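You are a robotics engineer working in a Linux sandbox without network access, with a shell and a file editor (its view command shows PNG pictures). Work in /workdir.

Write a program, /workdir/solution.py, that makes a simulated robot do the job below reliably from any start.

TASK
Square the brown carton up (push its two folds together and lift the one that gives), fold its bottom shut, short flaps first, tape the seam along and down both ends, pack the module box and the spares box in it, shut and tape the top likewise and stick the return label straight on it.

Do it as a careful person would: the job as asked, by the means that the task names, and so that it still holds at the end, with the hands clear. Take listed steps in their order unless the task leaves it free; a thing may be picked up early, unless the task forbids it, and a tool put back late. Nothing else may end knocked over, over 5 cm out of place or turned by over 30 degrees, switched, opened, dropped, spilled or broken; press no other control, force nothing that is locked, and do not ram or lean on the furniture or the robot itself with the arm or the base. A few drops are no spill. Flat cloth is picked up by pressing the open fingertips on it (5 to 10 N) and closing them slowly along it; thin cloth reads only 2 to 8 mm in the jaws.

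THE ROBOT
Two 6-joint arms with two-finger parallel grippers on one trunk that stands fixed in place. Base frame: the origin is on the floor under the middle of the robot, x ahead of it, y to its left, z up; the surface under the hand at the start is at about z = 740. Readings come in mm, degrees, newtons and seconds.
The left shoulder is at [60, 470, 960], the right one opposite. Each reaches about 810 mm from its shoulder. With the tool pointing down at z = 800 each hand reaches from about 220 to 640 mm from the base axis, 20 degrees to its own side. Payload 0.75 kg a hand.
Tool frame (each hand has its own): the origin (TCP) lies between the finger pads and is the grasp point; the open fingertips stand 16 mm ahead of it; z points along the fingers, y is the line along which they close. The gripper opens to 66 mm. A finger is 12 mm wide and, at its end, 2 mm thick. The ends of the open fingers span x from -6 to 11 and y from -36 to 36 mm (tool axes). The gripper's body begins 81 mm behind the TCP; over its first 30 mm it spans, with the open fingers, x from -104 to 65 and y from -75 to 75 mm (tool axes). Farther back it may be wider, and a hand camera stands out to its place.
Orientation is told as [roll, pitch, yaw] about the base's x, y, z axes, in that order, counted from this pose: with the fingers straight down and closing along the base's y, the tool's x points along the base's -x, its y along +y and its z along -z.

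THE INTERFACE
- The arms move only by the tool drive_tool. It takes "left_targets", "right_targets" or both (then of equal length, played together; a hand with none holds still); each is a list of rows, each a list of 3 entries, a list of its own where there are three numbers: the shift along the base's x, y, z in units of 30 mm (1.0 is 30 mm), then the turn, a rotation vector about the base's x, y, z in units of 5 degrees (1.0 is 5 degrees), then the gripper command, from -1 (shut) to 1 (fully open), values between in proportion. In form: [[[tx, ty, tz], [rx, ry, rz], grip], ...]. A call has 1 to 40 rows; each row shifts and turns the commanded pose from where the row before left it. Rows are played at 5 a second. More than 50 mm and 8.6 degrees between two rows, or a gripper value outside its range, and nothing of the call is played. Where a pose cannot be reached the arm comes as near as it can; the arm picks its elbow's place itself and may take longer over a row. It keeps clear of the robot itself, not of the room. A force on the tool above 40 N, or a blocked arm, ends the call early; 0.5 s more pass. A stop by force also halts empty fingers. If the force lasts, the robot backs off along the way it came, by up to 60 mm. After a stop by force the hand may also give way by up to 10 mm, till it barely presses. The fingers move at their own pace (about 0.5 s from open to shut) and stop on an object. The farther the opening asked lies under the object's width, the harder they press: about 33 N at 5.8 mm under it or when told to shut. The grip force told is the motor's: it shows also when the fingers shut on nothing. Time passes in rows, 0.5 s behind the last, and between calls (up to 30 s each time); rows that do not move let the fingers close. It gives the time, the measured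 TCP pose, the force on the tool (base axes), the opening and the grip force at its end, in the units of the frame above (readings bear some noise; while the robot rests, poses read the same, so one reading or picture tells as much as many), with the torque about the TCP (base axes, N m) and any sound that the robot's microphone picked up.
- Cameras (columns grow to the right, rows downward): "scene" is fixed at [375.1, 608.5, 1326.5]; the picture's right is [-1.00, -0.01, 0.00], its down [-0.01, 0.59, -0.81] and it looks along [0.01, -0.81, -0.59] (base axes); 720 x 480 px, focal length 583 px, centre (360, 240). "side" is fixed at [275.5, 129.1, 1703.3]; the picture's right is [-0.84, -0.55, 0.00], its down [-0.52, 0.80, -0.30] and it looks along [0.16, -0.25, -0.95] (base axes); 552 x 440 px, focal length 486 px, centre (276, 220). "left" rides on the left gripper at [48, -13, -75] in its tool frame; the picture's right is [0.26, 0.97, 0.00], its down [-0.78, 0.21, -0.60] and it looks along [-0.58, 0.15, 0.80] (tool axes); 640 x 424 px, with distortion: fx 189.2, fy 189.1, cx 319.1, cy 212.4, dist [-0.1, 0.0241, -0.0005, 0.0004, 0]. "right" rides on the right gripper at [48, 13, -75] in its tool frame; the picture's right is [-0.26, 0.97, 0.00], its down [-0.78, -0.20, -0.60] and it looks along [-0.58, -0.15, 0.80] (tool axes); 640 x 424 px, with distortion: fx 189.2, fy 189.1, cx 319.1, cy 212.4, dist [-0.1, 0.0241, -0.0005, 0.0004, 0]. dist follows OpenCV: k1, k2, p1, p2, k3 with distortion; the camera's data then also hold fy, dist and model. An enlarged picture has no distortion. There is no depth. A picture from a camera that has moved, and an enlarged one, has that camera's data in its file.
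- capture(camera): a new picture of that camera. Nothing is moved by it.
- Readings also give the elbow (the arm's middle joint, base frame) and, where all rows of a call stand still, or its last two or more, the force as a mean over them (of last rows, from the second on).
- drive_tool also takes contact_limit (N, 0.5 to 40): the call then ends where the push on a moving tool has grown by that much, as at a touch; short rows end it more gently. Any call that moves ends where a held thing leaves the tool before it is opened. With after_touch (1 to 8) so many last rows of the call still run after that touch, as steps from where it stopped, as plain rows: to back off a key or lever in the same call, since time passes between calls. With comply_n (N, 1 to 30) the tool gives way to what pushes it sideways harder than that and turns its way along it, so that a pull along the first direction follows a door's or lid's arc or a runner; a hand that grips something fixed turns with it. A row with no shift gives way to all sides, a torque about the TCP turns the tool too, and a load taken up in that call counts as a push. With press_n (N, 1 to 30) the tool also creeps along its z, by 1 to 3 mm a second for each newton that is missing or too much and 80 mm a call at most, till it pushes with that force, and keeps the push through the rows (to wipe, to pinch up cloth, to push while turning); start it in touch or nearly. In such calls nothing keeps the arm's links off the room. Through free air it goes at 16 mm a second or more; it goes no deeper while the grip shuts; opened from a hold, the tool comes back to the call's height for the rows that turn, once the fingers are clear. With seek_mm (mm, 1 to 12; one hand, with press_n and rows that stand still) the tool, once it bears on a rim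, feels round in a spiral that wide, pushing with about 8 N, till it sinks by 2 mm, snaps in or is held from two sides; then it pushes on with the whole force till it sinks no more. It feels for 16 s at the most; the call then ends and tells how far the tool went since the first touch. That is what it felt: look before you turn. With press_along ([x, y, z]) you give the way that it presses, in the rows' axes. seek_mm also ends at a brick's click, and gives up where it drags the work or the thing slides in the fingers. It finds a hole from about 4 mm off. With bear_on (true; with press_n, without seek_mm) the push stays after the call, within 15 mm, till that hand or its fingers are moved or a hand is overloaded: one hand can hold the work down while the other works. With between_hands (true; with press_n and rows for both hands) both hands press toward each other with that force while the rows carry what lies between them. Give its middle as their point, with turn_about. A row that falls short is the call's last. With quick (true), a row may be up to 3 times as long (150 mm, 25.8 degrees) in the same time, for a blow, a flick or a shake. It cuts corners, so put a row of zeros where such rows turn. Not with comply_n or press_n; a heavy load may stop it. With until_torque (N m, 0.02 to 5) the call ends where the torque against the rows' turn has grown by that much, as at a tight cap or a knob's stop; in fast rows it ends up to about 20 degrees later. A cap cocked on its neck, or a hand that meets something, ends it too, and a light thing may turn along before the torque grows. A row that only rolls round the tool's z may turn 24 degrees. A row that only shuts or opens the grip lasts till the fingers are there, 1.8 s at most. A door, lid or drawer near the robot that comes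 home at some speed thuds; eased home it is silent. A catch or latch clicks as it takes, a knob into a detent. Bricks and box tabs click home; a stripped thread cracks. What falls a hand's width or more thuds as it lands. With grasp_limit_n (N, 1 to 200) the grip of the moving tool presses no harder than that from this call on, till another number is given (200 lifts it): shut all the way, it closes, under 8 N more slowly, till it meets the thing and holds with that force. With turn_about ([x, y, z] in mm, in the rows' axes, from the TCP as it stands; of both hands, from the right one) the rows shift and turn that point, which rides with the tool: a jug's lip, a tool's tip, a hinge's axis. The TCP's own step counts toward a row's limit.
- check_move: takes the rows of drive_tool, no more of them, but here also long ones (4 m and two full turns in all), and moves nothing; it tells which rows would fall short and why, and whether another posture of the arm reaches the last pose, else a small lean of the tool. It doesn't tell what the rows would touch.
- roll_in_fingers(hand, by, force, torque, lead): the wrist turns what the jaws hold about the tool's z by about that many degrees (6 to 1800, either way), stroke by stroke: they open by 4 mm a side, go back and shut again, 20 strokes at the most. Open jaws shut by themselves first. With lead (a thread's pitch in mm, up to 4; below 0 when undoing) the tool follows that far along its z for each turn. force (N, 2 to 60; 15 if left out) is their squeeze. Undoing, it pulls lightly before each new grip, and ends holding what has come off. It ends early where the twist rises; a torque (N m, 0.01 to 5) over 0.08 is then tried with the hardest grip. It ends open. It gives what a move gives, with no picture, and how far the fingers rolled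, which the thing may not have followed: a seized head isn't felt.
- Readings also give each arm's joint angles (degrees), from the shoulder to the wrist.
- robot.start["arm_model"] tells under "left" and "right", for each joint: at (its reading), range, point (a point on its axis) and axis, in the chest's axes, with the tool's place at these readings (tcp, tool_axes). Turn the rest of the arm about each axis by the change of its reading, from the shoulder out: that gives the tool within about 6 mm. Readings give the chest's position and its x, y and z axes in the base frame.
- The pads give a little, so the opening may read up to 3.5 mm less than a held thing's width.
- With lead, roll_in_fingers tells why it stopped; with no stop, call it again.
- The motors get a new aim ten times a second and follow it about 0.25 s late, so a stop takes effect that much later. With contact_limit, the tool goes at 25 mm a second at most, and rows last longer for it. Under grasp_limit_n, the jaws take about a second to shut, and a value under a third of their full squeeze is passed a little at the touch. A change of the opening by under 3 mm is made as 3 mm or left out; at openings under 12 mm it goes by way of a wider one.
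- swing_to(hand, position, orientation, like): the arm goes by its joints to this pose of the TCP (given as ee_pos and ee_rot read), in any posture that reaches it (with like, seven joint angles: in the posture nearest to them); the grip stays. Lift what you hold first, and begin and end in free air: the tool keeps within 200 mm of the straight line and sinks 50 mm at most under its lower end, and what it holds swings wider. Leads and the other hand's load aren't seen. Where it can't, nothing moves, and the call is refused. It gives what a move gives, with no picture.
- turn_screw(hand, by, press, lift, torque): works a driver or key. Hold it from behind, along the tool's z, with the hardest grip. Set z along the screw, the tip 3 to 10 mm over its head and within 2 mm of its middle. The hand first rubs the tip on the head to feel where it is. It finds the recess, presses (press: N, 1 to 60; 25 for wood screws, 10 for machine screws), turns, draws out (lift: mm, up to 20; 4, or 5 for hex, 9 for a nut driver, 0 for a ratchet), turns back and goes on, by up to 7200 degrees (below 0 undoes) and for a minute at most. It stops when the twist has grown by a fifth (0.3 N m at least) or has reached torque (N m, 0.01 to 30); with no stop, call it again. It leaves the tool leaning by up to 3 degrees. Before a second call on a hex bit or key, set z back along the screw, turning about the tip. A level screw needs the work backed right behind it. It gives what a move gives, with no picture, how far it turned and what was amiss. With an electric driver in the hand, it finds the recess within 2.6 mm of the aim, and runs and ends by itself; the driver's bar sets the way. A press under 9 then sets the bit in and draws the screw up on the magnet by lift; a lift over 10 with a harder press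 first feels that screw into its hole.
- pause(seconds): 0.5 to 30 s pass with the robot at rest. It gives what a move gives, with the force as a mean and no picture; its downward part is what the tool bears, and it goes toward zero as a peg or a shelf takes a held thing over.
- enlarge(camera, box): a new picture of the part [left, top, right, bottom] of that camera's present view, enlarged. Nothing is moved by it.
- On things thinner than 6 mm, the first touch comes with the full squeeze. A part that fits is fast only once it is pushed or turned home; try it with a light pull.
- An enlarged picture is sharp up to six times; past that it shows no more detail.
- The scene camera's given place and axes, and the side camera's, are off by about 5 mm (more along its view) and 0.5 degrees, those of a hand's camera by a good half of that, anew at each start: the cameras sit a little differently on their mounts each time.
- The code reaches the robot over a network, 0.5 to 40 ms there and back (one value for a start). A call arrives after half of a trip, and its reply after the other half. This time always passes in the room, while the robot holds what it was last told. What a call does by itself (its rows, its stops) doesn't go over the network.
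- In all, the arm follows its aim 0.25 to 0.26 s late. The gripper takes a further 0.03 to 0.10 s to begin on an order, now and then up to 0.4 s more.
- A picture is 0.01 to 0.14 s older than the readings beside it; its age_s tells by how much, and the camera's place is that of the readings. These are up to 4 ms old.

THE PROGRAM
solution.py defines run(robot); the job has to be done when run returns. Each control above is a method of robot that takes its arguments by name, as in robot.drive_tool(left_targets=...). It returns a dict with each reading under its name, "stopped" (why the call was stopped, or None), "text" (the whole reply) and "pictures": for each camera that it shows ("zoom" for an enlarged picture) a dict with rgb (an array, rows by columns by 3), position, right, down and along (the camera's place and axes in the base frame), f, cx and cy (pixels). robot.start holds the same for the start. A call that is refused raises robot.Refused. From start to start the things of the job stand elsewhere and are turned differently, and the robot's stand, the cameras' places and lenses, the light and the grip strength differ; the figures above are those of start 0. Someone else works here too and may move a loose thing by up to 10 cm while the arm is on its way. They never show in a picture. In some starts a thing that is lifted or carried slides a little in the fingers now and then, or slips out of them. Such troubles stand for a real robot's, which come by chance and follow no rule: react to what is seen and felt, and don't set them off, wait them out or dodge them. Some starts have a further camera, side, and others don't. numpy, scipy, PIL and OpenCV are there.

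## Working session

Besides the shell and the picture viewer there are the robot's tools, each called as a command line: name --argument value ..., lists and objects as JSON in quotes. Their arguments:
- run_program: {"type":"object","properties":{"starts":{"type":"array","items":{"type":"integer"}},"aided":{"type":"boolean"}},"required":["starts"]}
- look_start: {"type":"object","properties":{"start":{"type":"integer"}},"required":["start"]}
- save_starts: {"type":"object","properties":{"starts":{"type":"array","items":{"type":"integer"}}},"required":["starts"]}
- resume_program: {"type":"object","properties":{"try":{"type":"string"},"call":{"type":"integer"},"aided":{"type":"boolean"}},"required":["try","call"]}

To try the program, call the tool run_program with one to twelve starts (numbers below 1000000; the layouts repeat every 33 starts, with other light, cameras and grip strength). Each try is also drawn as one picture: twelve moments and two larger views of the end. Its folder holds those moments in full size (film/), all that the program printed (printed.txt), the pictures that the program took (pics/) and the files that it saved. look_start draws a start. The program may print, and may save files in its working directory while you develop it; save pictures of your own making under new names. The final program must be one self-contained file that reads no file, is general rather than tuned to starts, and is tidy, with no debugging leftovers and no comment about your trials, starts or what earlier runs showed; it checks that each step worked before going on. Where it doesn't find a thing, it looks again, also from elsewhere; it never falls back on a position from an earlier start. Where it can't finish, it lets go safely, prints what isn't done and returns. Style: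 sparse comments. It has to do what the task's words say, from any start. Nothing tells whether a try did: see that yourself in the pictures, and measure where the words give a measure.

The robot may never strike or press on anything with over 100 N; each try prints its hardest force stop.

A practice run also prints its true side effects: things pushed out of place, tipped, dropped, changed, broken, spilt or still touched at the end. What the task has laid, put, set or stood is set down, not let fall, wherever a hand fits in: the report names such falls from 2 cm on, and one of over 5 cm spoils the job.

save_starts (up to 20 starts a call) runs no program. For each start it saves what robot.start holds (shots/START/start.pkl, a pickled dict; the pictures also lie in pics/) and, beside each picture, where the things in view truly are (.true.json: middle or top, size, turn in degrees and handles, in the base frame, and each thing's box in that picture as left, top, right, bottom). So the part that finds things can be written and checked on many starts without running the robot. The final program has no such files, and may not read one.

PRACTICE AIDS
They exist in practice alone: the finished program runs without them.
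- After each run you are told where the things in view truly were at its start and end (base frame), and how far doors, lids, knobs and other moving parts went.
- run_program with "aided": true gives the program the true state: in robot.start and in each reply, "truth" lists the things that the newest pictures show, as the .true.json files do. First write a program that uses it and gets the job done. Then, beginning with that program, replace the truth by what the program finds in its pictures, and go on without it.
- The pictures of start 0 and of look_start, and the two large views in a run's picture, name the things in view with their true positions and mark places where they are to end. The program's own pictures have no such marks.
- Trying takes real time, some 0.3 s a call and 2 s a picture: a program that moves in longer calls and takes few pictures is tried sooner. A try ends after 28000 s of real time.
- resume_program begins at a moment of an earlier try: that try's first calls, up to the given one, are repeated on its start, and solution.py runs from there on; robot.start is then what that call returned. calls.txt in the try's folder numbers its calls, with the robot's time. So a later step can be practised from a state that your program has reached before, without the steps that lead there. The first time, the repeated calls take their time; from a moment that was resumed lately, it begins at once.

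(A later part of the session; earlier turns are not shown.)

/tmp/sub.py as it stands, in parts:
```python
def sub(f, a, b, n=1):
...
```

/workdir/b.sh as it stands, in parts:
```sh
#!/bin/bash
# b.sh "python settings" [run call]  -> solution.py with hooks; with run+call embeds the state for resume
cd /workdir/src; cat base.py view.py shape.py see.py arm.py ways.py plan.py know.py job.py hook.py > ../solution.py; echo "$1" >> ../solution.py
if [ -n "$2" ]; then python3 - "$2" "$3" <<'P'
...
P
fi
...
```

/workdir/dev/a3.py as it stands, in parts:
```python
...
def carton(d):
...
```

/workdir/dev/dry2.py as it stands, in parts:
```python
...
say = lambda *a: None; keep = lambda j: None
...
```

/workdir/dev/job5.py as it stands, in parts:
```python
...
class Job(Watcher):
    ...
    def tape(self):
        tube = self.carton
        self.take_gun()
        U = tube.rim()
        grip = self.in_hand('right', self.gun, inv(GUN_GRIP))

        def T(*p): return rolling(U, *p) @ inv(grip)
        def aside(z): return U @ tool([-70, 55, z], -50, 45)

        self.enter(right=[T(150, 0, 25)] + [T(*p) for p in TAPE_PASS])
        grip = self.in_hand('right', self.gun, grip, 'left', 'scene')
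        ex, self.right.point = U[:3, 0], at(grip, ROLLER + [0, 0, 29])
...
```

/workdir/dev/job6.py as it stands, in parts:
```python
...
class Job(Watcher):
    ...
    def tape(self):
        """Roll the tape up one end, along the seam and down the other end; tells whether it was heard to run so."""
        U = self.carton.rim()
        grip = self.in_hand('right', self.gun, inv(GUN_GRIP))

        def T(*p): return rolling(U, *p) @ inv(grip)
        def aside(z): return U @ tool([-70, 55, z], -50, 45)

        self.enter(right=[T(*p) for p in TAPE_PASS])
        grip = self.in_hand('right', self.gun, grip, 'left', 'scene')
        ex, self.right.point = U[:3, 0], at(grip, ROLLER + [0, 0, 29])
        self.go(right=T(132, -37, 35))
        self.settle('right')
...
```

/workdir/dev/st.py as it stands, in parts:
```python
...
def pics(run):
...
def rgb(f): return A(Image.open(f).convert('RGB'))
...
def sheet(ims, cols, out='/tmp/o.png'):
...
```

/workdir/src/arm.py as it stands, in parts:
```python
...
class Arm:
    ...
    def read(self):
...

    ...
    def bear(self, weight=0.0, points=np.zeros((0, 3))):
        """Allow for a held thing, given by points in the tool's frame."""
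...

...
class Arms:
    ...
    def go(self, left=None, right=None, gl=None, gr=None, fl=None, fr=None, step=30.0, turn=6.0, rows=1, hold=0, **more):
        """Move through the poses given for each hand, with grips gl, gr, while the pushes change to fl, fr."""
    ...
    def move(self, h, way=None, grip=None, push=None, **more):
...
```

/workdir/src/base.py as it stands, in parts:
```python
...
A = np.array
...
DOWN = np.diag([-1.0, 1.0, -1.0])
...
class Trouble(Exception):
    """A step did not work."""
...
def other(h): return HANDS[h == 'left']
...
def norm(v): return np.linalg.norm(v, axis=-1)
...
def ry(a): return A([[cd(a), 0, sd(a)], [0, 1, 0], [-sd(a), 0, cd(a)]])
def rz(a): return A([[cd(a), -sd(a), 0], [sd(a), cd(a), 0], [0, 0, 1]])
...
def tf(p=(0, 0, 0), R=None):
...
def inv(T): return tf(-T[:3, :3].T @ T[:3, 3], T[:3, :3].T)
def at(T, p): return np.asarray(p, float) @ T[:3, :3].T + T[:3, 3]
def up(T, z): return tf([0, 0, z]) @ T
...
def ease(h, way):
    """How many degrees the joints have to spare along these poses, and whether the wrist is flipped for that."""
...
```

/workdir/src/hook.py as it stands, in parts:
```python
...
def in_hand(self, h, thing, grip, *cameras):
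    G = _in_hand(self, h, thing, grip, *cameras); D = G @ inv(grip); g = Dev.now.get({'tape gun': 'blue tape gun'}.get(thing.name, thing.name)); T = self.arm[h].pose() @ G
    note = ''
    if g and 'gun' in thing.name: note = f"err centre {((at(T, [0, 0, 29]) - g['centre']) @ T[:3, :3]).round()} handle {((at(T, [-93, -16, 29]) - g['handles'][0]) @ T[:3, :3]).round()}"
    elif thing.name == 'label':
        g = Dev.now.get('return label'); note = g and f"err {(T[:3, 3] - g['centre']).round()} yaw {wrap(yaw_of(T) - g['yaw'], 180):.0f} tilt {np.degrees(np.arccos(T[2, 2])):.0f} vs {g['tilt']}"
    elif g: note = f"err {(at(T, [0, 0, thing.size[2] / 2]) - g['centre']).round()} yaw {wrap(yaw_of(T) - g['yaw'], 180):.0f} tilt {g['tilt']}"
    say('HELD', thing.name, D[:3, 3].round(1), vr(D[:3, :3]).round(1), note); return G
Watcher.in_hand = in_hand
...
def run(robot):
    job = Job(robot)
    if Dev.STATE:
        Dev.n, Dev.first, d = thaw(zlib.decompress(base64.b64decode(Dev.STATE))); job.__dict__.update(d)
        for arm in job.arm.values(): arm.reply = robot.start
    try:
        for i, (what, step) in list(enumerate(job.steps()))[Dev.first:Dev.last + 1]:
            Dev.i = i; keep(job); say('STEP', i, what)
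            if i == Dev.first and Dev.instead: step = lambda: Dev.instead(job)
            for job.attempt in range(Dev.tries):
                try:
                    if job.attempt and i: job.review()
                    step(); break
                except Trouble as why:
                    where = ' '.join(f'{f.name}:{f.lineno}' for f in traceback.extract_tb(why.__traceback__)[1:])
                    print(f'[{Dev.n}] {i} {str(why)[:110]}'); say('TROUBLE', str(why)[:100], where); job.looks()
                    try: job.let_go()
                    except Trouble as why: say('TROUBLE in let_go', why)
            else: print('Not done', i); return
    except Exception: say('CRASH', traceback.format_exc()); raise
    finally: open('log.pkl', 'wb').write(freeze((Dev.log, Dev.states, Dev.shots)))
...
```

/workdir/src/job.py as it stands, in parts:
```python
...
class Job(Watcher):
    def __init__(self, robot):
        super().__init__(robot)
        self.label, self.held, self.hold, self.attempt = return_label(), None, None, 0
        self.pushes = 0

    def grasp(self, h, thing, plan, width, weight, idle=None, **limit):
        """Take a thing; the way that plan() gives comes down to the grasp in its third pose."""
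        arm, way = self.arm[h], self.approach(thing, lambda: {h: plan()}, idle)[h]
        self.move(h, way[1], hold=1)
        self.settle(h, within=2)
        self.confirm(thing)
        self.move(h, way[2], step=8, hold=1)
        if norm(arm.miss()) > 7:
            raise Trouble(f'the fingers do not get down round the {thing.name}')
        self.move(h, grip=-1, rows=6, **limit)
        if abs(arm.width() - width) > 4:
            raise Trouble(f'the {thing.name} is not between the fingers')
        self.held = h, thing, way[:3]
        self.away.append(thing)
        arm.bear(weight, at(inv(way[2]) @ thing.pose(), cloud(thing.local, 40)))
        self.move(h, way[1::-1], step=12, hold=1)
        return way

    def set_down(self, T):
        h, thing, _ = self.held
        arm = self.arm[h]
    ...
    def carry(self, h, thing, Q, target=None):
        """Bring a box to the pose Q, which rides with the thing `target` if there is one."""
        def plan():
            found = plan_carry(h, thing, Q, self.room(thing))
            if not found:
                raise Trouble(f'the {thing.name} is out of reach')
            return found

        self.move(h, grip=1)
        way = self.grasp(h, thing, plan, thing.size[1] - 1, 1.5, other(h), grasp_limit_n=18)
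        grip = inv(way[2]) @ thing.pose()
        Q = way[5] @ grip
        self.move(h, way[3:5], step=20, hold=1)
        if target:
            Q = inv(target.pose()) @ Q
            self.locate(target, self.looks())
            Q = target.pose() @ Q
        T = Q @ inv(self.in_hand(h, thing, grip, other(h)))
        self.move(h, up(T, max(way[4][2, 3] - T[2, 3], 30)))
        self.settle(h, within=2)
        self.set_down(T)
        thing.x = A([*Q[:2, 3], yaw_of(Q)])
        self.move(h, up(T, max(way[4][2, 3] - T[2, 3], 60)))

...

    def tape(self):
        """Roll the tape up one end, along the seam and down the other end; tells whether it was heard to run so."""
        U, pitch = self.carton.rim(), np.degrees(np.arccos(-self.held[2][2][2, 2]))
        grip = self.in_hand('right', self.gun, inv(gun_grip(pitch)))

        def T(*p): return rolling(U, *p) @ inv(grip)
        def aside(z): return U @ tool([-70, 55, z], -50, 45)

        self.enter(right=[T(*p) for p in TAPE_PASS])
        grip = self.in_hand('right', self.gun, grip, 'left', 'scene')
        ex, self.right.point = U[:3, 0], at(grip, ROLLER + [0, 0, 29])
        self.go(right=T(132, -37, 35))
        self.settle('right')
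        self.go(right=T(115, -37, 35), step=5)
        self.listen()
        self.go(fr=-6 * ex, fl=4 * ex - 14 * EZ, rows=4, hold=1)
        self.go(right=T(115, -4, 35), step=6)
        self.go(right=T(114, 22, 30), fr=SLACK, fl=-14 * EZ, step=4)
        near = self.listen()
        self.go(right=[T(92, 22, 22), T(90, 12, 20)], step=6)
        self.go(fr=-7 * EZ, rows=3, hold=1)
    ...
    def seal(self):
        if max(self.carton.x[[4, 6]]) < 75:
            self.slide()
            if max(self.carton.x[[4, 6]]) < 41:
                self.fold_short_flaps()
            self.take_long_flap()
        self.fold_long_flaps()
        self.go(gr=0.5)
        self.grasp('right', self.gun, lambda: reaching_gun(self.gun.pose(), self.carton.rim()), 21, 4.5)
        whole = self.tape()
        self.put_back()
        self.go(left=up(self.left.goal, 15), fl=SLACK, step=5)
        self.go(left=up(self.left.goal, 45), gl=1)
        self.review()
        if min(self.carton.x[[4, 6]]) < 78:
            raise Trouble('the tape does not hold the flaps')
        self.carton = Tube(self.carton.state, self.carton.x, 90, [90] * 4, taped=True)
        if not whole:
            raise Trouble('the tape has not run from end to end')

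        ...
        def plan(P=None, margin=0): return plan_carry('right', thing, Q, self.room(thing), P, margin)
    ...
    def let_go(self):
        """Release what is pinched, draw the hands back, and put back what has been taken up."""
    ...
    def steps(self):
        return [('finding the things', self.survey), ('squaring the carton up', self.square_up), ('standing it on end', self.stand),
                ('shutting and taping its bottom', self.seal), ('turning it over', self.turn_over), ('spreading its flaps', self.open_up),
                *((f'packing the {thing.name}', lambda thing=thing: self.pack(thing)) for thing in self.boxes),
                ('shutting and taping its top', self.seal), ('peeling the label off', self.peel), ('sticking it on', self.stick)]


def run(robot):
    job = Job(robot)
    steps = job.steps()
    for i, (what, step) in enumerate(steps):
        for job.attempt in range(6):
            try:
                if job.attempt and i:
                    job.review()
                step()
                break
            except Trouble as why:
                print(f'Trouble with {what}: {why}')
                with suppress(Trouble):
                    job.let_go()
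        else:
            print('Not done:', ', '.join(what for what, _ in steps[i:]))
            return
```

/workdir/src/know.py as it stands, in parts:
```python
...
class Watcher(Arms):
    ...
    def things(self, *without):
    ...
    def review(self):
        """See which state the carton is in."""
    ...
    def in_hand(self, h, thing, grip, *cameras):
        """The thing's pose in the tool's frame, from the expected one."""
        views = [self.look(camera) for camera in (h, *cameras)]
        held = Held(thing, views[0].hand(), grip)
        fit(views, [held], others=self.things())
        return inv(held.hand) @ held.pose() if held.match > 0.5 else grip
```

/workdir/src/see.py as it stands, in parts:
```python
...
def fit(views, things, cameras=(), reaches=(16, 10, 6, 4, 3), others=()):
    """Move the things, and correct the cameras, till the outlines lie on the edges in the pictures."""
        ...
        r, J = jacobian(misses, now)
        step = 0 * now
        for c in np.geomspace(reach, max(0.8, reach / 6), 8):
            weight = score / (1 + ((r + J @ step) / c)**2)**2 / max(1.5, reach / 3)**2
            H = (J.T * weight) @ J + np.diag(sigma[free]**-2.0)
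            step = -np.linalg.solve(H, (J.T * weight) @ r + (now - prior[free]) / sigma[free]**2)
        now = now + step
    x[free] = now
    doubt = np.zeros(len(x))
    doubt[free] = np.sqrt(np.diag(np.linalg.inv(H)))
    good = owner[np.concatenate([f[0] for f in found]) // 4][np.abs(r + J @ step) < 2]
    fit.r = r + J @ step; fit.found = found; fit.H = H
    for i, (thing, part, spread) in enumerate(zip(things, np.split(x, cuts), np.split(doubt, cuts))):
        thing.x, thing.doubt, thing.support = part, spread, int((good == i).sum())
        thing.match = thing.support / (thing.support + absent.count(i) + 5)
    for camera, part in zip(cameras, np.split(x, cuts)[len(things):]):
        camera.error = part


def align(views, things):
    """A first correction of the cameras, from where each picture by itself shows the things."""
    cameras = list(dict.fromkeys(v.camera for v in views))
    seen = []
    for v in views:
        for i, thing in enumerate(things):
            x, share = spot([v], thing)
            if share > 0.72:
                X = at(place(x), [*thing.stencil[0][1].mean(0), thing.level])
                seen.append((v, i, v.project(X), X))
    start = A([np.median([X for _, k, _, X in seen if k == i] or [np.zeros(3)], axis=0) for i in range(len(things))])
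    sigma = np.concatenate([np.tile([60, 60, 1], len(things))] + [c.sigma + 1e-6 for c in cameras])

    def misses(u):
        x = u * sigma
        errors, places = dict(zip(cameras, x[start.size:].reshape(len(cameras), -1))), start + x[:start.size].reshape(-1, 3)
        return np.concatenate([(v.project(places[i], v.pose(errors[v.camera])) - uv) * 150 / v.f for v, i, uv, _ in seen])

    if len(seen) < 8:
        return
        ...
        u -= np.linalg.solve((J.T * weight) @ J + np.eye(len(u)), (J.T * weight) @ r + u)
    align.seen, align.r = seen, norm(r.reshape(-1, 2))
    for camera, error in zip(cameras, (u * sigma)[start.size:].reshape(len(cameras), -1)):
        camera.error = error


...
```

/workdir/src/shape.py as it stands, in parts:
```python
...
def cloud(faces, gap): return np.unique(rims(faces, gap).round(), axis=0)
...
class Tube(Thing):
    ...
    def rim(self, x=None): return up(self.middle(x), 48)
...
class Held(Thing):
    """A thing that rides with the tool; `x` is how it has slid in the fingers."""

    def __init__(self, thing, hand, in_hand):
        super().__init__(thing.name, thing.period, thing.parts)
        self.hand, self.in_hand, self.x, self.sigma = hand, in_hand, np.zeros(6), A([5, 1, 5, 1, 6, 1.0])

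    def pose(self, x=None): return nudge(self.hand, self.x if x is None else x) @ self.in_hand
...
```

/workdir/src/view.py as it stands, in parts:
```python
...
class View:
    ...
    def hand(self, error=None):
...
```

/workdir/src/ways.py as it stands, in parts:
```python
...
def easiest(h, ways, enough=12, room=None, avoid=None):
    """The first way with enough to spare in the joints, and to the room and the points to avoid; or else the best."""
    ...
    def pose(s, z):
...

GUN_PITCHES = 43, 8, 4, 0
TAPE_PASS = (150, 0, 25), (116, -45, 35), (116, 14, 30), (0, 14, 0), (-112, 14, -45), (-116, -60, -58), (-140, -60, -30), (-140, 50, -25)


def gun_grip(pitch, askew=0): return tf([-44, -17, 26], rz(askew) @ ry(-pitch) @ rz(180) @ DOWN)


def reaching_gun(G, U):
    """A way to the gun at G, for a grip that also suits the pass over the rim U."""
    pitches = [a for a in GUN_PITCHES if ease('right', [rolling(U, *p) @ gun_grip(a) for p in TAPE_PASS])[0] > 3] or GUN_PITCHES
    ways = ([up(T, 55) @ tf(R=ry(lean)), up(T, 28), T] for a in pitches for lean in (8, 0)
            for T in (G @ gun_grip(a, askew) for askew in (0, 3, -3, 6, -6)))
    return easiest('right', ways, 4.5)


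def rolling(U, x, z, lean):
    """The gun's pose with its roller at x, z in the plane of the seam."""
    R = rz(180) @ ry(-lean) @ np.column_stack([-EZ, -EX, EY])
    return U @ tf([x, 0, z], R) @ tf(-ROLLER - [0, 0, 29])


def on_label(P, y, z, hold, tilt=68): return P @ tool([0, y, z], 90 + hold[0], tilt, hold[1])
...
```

```bash
cd /workdir/src; PYTHONPATH=/tmp python3 - <<'E'
from sub import sub
s = open('ways.py').read()
i, j = s.index('GUN_PITCHES'), s.index('def rolling')
s = s[:i] + '''TAPE_PASS = (150, 0, 25), (116, -45, 35), (116, 14, 30), (0, 14, 0), (-112, 14, -45), (-116, -60, -58), (-140, -60, -30), (-140, 50, -25)


def gun_grip(askew=0, pitch=43, roll=180):
    """At the usual pitch the handle's end bears on the palm, so that the gun cannot swing down."""
    return tf([-44, -17, 26], rz(askew) @ ry(-pitch) @ rz(roll) @ DOWN)


def reaching_gun(G):
    grips = [G @ gun_grip(askew) for askew in (0, 3, -3, 6, -6)]
    return easiest('right', ([up(T, 55) @ tf(R=ry(pitch)), up(T, 28), T] for pitch in (8, 0) for T in grips), 4.5)


def shoving_gun(G, d):
    """Fingers from above slide the gun outward by d."""
    grips = (G @ gun_grip(0, pitch, roll) for pitch in (0, 8, -8) for roll in (180, 0))
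    return easiest('right', ([up(T, 55), up(T, 28), T, tf([d, 0, 0]) @ T, tf([d, 0, 60]) @ T] for T in grips), 8)


''' + s[j:]
open('ways.py', 'w').write(s)
sub('job.py', '''        U, pitch = self.carton.rim(), np.degrees(np.arccos(-self.held[2][2][2, 2]))
        grip = self.in_hand('right', self.gun, inv(gun_grip(pitch)))
''', '''        U = self.carton.rim()
        grip = self.in_hand('right', self.gun, inv(gun_grip()))
''')
sub('job.py', '''        grip = self.in_hand('right', self.gun, grip, 'left', 'scene')
''', '''        grip = self.in_hand('right', self.gun, grip, 'left', 'scene')
        if self.gun.match < 0.5 and self.attempt < 2:
            raise Trouble('the tape gun has turned in the fingers')
''')
sub('job.py', '''        self.pushes = 0

    def grasp(self, h, thing, plan, width, weight, idle=None, **limit):
        """Take a thing; the way that plan() gives comes down to the grasp in its third pose."""
''', '''        self.pushes, self.shoved = 0, 0

    def grasp(self, h, thing, plan, width, idle=None, **limit):
        """Shut the fingers on a thing; the way that plan() gives comes down to the grasp in its third pose."""
''')
sub('job.py', '''            raise Trouble(f'the {thing.name} is not between the fingers')
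        self.held = h, thing, way[:3]
        self.away.append(thing)
        arm.bear(weight, at(inv(way[2]) @ thing.pose(), cloud(thing.local, 40)))
        self.move(h, way[1::-1], step=12, hold=1)
        return way
''', '''            raise Trouble(f'the {thing.name} is not between the fingers')
        return way

    def lift(self, h, thing, way, weight):
        self.held = h, thing, way[:3]
        self.away.append(thing)
        self.arm[h].bear(weight, at(inv(way[2]) @ thing.pose(), cloud(thing.local, 40)))
        self.move(h, way[1::-1], step=12, hold=1)
''')
sub('job.py', '''        way = self.grasp(h, thing, plan, thing.size[1] - 1, 1.5, other(h), grasp_limit_n=18)
''', '''        way = self.grasp(h, thing, plan, thing.size[1] - 1, other(h), grasp_limit_n=18)
        self.lift(h, thing, way, 1.5)
''')
sub('job.py', '''        self.go(gr=0.5)
        self.grasp('right', self.gun, lambda: reaching_gun(self.gun.pose(), self.carton.rim()), 21, 4.5)
        whole''', '''        self.take_gun()
        whole''')
sub('job.py', '''    def tape(self):
''', '''    def shove_gun(self, d):
        self.go(gr=0.5)
        way = self.grasp('right', self.gun, lambda: shoving_gun(self.gun.pose(), d), 21)
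        self.go(right=way[3], step=8, hold=1)
        self.gun.x, self.shoved = self.gun.x + [d, 0, 0], self.shoved + d
        self.go(gr=0.5, rows=4)
        self.go(right=way[4], step=15)

    def take_gun(self):
        """A gun that lies too near the trunk is slid outward first."""
        def within_reach(d): return ease('right', reaching_gun(tf([d, 0, 0]) @ self.gun.pose()))[0] > 4

        if self.gun.x[0] < 430 and not within_reach(0):
            self.shove_gun(next((d for d in range(15, 120, 5) if within_reach(d - 8)), 30))
        self.go(gr=0.5)
        self.lift('right', self.gun, self.grasp('right', self.gun, lambda: reaching_gun(self.gun.pose()), 21), 4.5)

    def return_gun(self):
        if self.shoved > 30:
            self.shove_gun(-self.shoved)

    def tape(self):
''')
sub('job.py', '''                ('shutting and taping its top', self.seal), ('peeling the label off', self.peel), ('sticking it on', self.stick)]
''', '''                ('shutting and taping its top', self.seal), ('peeling the label off', self.peel), ('sticking it on', self.stick),
                ('putting the tape gun back', self.return_gun)]
''')
sub('job.py', '''                if job.attempt and i:
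                    job.review()
                step()
                break
            except Trouble as why:
                print(f'Trouble with {what}: {why}')
                with suppress(Trouble):
                    job.let_go()
        else:
            print(''', '''                if job.attempt:
                    job.let_go()
                if job.attempt and i:
                    job.review()
                step()
                break
            except Trouble as why:
                print(f'Trouble with {what}: {why}')
        else:
            with suppress(Trouble):
                job.let_go()
            print(''')
sub('hook.py', '''                    if job.attempt and i: job.review()
''', '''                    if job.attempt: job.let_go()
                    if job.attempt and i: job.review()
''')
sub('hook.py', '''                    try: job.let_go()
                    except Trouble as why: say('TROUBLE in let_go', why)
            else: print('Not done', i); return
''', '''            else:
                with suppress(Trouble): job.let_go()
                print('Not done', i); return
''')
sub('hook.py', "job.__dict__.update(d)\n        for arm", "job.__dict__.update(d)\n        for arm")
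sub('know.py', '''        held = Held(thing, views[0].hand(), grip)
        fit(views, [held], others=self.things())
        return inv(held.hand) @ held.pose() if held.match > 0.5 else grip
''', '''        guesses = [Held(thing, views[0].hand(), grip, pitch) for pitch in (0, -9, 9)]
        for held in guesses:
            fit(views, [held], others=self.things())
        held = max(guesses, key=lambda t: t.support * t.match * (1.1 if t is guesses[0] else 1))
        thing.match = held.match
        return inv(held.hand) @ held.pose() if held.match > 0.5 else grip
''')
sub('shape.py', '''    def __init__(self, thing, hand, in_hand):
        super().__init__(thing.name, thing.period, thing.parts)
        self.hand, self.in_hand, self.x, self.sigma = hand, in_hand, np.zeros(6), A([5, 1, 5, 1, 6, 1.0])
''', '''    def __init__(self, thing, hand, in_hand, pitch):
        super().__init__(thing.name, thing.period, thing.parts)
        self.hand, self.in_hand, self.x, self.sigma = hand, in_hand, A([0, 0, 0, 0, pitch, 0.0]), A([5, 1, 5, 1, 6, 1.0])
''')
sub('hook.py', "say('HELD', thing.name, D", "say('HELD', thing.name, f'm{thing.match:.2f}', D")
sub('see.py', '''    doubt = np.zeros(len(x))
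    doubt[free] = np.sqrt(np.diag(np.linalg.inv(H)))
''', '')
sub('see.py', '''    fit.r = r + J @ step; fit.found = found; fit.H = H
    for i, (thing, part, spread) in enumerate(zip(things, np.split(x, cuts), np.split(doubt, cuts))):
        thing.x, thing.doubt, thing.support = part, spread, int((good == i).sum())
''', '''    for i, (thing, part) in enumerate(zip(things, np.split(x, cuts))):
        thing.x, thing.support = part, int((good == i).sum())
''')
sub('see.py', '''    align.seen, align.r = seen, norm(r.reshape(-1, 2))
''', '')
E
grep -n "doubt" *.py; cd ..; cat dev/dry2.py | head -60
```

```text
# dry run of the steps from a saved state: reach, limits and plain errors only
exec(open('/workdir/dev/st.py').read())
Arms.call = lambda self, name, **k: (setattr(Dev, 'n', Dev.n + 1), name == 'swing_to' and print('  hop', k['hand'], A(k['position']).round()), dict(stopped=None, text='', heard='rip'))[2]
Arms.listen = lambda self: 'rip'
Arms.look = lambda self, h: type("V", (), dict(shows=lambda s, P: np.zeros((1, 1, 10))))()
Arm.joints = lambda self: self.q - self.offset
Arms.feel = lambda self, h: BENCH + 1.5
def width(self):
    names = [f.name for f in traceback.extract_stack()]
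    if self.grip > -1: return 33 * (1 + self.grip)
    return 49 if 'carry' in names else 21 if 'grasp' in names or 'put_back' in names else 2.5
Arm.width = width
def loc(self, t, views, within=0): t.match, t.score = 1, 100; return True
Watcher.locate = loc; Watcher.likeliest = _likeliest
Watcher.in_hand = lambda self, h, t, g, *c: g
say = lambda *a: None; keep = lambda j: None
def dry(j, first=1, last=99):
    j.label, j.held, j.hold, j.attempt, j.heard, j.pushes = return_label(), None, None, 0, "", 0
    if not isinstance(j.carton, Tube): j.carton.state = 'flat'
    Dev.n = 0
    for i, (what, step) in list(enumerate(j.steps()))[first:last + 1]:
        try: step()
        except Trouble as why: print('  TROUBLE', i, why, ' '.join(f'{f.name}:{f.lineno}' for f in traceback.extract_tb(why.__traceback__)[1:])); return
    print('  ok', Dev.n)
if __name__ == '__main__':
    for r in sys.argv[1:]:
        print(r); t0 = time.time()
        if r.isdigit():
            j = state('096_start0', 26); X, _, j.front, j.unknown = pickle.load(open(f'/tmp/cal{r}.pkl', 'rb')); j.unknown[:, GRID[0, :, 1] < -500] = 0
            for th, x in zip(j.things(), X): th.x = x
            j.station = A([np.clip(j.front + 170, 380, 430), -178, -46])
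        else: j = state(r, sorted(pickle.loads(s)[0] for s in pickle.load(open(rundir(r) + '/log.pkl', 'rb'))[1].values())[1])
        dry(j)
```

```bash
cd /workdir; sed -i 's/j.heard, j.pushes = return_label(), None, None, 0, "", 0/j.heard, j.pushes, j.shoved = return_label(), None, None, 0, "", 0, 0/; s/^Watcher.in_hand = .*/Watcher.in_hand = lambda self, h, t, g, *c: (setattr(t, "match", 1), g)[1]/' dev/dry2.py; ls /tmp/cal*.pkl | wc -l; nproc; time (for k in 0 1 2 3; do python3 dev/dry2.py $(seq $k 4 32) 2>&1 | grep -v hop | tr '\n' ' ' > /tmp/dry$k.txt & done; wait); cat /tmp/dry?.txt; ./b.sh "Dev.tries = 4" 109_start13 149
```

```text
11
2
0   ok 380 4 Traceback (most recent call last):   File "/workdir/dev/dry2.py", line 29, in <module>     j = state('096_start0', 26); X, _, j.front, j.unknown = pickle.load(open(f'/tmp/cal{r}.pkl', 'rb')); j.unknown[:, GRID[0, :, 1] < -500] = 0                                                                         ~~~~^^^^^^^^^^^^^^^^^^^^^^^^^^ FileNotFoundError: [Errno 2] No such file or directory: '/tmp/cal4.pkl' 1 Traceback (most recent call last):   File "/workdir/dev/dry2.py", line 29, in <module>     j = state('096_start0', 26); X, _, j.front, j.unknown = pickle.load(open(f'/tmp/cal{r}.pkl', 'rb')); j.unknown[:, GRID[0, :, 1] < -500] = 0                                                                         ~~~~^^^^^^^^^^^^^^^^^^^^^^^^^^ FileNotFoundError: [Errno 2] No such file or directory: '/tmp/cal1.pkl' 2   ok 375 6 Traceback (most recent call last):   File "/workdir/dev/dry2.py", line 29, in <module>     j = state('096_start0', 26); X, _, j.front, j.unknown = pickle.load(open(f'/tmp/cal{r}.pkl', 'rb')); j.unknown[:, GRID[0, :, 1] < -500] = 0                                                                         ~~~~^^^^^^^^^^^^^^^^^^^^^^^^^^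 FileNotFoundError: [Errno 2] No such file or directory: '/tmp/cal6.pkl' 3   ok 344 7 Traceback (most recent call last):   File "/workdir/dev/dry2.py", line 29, in <module>     j = state('096_start0', 26); X, _, j.front, j.unknown = pickle.load(open(f'/tmp/cal{r}.pkl', 'rb')); j.unknown[:, GRID[0, :, 1] < -500] = 0                                                                         ~~~~^^^^^^^^^^^^^^^^^^^^^^^^^^ FileNotFoundError: [Errno 2] No such file or directory: '/tmp/cal7.pkl' resume at call 149
real	0m11.441s
user	0m21.296s
sys	0m0.463s
```

resume_program --try "runs/109_start13" --call 149 --aided true

```text
start 13: the program ran to its end; ended at 1175 s after 512 calls; force stops 0; side effects: none; picture: runs/114_start13/film.png
truly, at the start (base frame, mm): brown carton middle [341.0, -153.0, 742.0], turned -52.0 degrees; module box middle [291.0, 62.0, 755.0], turned 133.0 degrees; brown carton inside top [308.0, -179.0, 813.0], turned -52.0 degrees; spares box middle [351.0, 232.0, 756.0], turned -97.0 degrees; return label middle [503.0, 104.0, 815.0], turned -78.0 degrees; brown carton left wall middle [322.0, -129.0, 748.0], turned to 2.0 degrees (shut 90.0, open 0.0); brown carton left bottom flap middle [259.0, -178.0, 748.0], turned to 0.0 degrees (shut 90.0, open 0.0); label feeder middle [535.0, 111.0, 777.0], turned -78.0 degrees; brown carton front bottom flap middle [275.0, -204.0, 742.0], turned to 0.0 degrees (shut 90.0, open 0.0); brown carton left top flap middle [385.0, -80.0, 748.0], turned to 0.0 degrees (shut 90.0, open 0.0); brown carton back wall middle [427.0, -263.0, 751.0], turned to 178.0 degrees (shut 90.0, open 0.0); brown carton front top flap middle [407.0, -101.0, 742.0], turned to 0.0 degrees (shut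 90.0, open 0.0); brown carton back bottom flap middle [361.0, -314.0, 751.0], turned to 0.0 degrees (shut 90.0, open 0.0); brown carton back top flap middle [493.0, -211.0, 751.0], turned to 0.0 degrees (shut 90.0, open 0.0); power socket middle [325.0, 360.0, 749.0], turned 3.0 degrees; guide pin middle [390.0, 360.0, 753.0], turned -87.0 degrees
truly, at the end (base frame, mm): brown carton middle [442.0, -125.0, 790.0], turned -47.0 degrees; module box middle [389.0, -172.0, 762.0], turned 132.0 degrees; spares box middle [388.0, -170.0, 793.0], turned -48.0 degrees; return label middle [366.0, -191.0, 840.0], turned -138.0 degrees; brown carton left top flap middle [343.0, -124.0, 834.0], turned to 89.9 degrees (shut 90.0, open 0.0); brown carton back top flap middle [361.0, -195.0, 838.0], turned to 90.2 degrees (shut 90.0, open 0.0); brown carton front top flap middle [416.0, -149.0, 838.0], turned to 90.2 degrees (shut 90.0, open 0.0); brown carton left wall middle [319.0, -97.0, 790.0], turned to 91.1 degrees (shut 90.0, open 0.0); brown carton back wall middle [334.0, -220.0, 790.0], turned to 88.9 degrees (shut 90.0, open 0.0); brown carton right top flap middle [434.0, -220.0, 834.0], turned to 89.9 degrees (shut 90.0, open 0.0); brown carton left bottom flap middle [343.0, -124.0, 745.0], turned to 89.7 degrees (shut 90.0, open 0.0); brown carton right wall middle [457.0, -247.0, 790.0], turned to 91.1 degrees (shut 90.0, open 0.0); brown carton back bottom flap middle [361.0, -195.0, 742.0], turned to 90.0 degrees (shut 90.0, open 0.0); brown carton front bottom flap middle [416.0, -149.0, 742.0], turned to 90.0 degrees (shut 90.0, open 0.0); brown carton right bottom flap middle [434.0, -220.0, 745.0], turned to 89.7 degrees (shut 90.0, open 0.0); blue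 tape gun middle [411.0, -466.0, 769.0], turned 3.0 degrees
truly, parts that move: brown carton left wall turns from 90 (shut) to 0 (open) degrees: 2 at the start, 2 to 91.3 on the way, 91.1 at the end; brown carton left bottom flap turns from 90 (shut) to 0 (open) degrees: 0 at the start, 0 to 105.9 on the way, 89.7 at the end; brown carton front bottom flap turns from 90 (shut) to 0 (open) degrees: 0 at the start, 0 to 90.4 on the way, 90 at the end; brown carton left top flap turns from 90 (shut) to 0 (open) degrees: 0 at the start, -0.5 to 104.1 on the way, 89.9 at the end; brown carton back wall turns from 90 (shut) to 0 (open) degrees: 178 at the start, 88.7 to 178 on the way, 88.9 at the end; brown carton front top flap turns from 90 (shut) to 0 (open) degrees: 0 at the start, -56.4 to 90.4 on the way, 90.2 at the end; brown carton back bottom flap turns from 90 (shut) to 0 (open) degrees: 0 at the start, 0 to 90.4 on the way, 90 at the end; brown carton back top flap turns from 90 (shut) to 0 (open) degrees: 0 at the start, -58.8 to 90.4 on the way, 90.2 at the end
```

```bash
cd /workdir; ./S 1; grep "HELD\|shove\|SEE tape" runs/114*/log.txt | cut -c1-170
```

```text
== 114_start13 3@149 4@278 5@305 6@337 7@399 8@464 9@586 10@612 11@661 
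[622] HELD label m0.46 [0 0 0] [0 0 0] err [-5 -5 -1] yaw -1 tilt 32 vs 30
[661] SEE label [362 -197 -139] m0.94 s104 err [-4 -6 -1] z840 t0
[211] shove_:1688 r [283 -261 1045] e[-0 -2 -1] 1d F[3 4 2] w49.5
[215] SEE tape gun [378 -478 -1] m0.72 s49 err [-7 -5 -1] z769 t0
[221] SEE tape gun [379 -477 -1] m0.67 s46 err [-6 -4 -1] z769 t0
[224] shove_:1690 r [358 -494 749] e[-1 0 -1] 1d F[-9 -0 0] w21.6
[225] shove_:1692 r [359 -494 750] e[1 -0 -0] 0d F[-7 1 2] w49.8
[226] shove_:1693 r [360 -494 809] e[1 0 -1] 0d F[-1 0 -8] w49.8
[232] SEE tape gun [403 -479 -1] m0.83 s112 err [-7 -6 0] z769 t0
[237] SEE tape gun [403 -478 -1] m0.72 s93 err [-7 -5 0] z769 t0
[241] HELD tape gun m0.81 [-2.1 0.6 -0.4] [0.1 -3.2 0.6] err centre [-8 -6 -1] handle [-7 -4 -0]
[246] HELD tape gun m0.82 [0.2 -0.2 -1.1] [0.4 -0.5 -0.3] err centre [2 2 11] handle [2 3 12]
[360] HELD module box m0.94 [-0.1 0.6 -0.2] [0.2 -0.9 -0.2] err [-0 -4 -1] yaw -1 tilt 1
[392] HELD module box m0.75 [-0.8 0.6 1.6] [-0.1 -0.9 -0.5] err [-4 -5 -4] yaw -1 tilt 1
[419] HELD spares box m0.95 [-2.8 1 0.4] [-0.1 0 -0.1] err [0 -5 -2] yaw -0 tilt 1
[456] HELD spares box m0.93 [-2 -0 1] [-0 0.1 0.6] err [-3 -7 -2] yaw -1 tilt 1
[537] SEE tape gun [402 -475 2] m0.83 s116 err [-7 -6 -1] z769 t0
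[543] SEE tape gun [402 -475 2] m0.74 s107 err [-7 -6 -1] z769 t0
[547] HELD tape gun m0.81 [1.4 -0.3 0.3] [0.6 -0.4 0.1] err centre [-8 -5 -1] handle [-7 -4 -0]
[552] HELD tape gun m0.87 [-0.6 0.2 -0.2] [-0 0.3 0.2] err centre [3 3 11] handle [3 4 10]
[622] HELD label m0.46 [0 0 0] [0 0 0] err [-5 -5 -1] yaw -1 tilt 32 vs 30
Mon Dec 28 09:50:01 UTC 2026
```

```bash
cd /workdir; cat > /tmp/t.py <<'E'
exec(open('/workdir/dev/st.py').read())
P = pics('114'); ks = sorted(P)
sel = [k for k in ks if 270 < k < 279][:3] + [k for k in ks if k > 655][-3:]
print([(k, P[k].split('/')[-1]) for k in sel])
sheet([cv2.convertScaleAbs(rgb(P[k]), alpha=1.5)[:424, :640] for k in sel], 3)
E
python3 /tmp/t.py
```

```text
[(276, '314_left.png'), (277, '315_right.png'), (278, '316_scene.png'), (659, '699_left.png'), (660, '700_right.png'), (661, '701_scene.png')]
```

View /tmp/o.png

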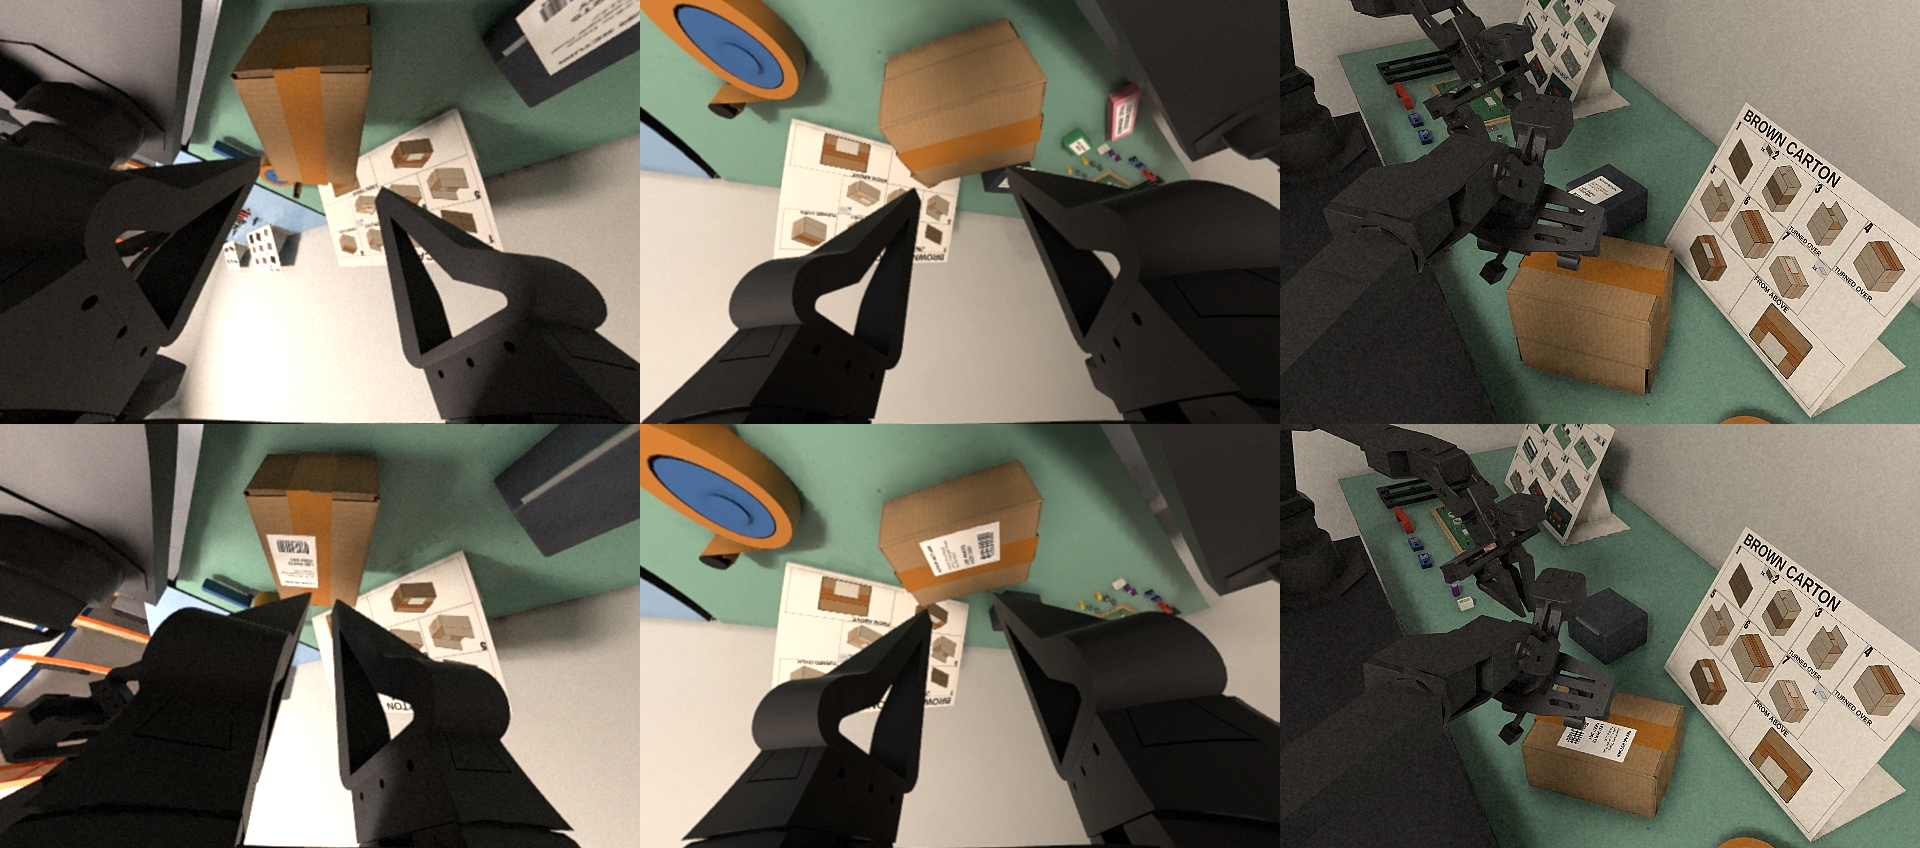

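```bash
cd /workdir; ./b.sh "Dev.tries = 5"
```

```text
(no output)
```

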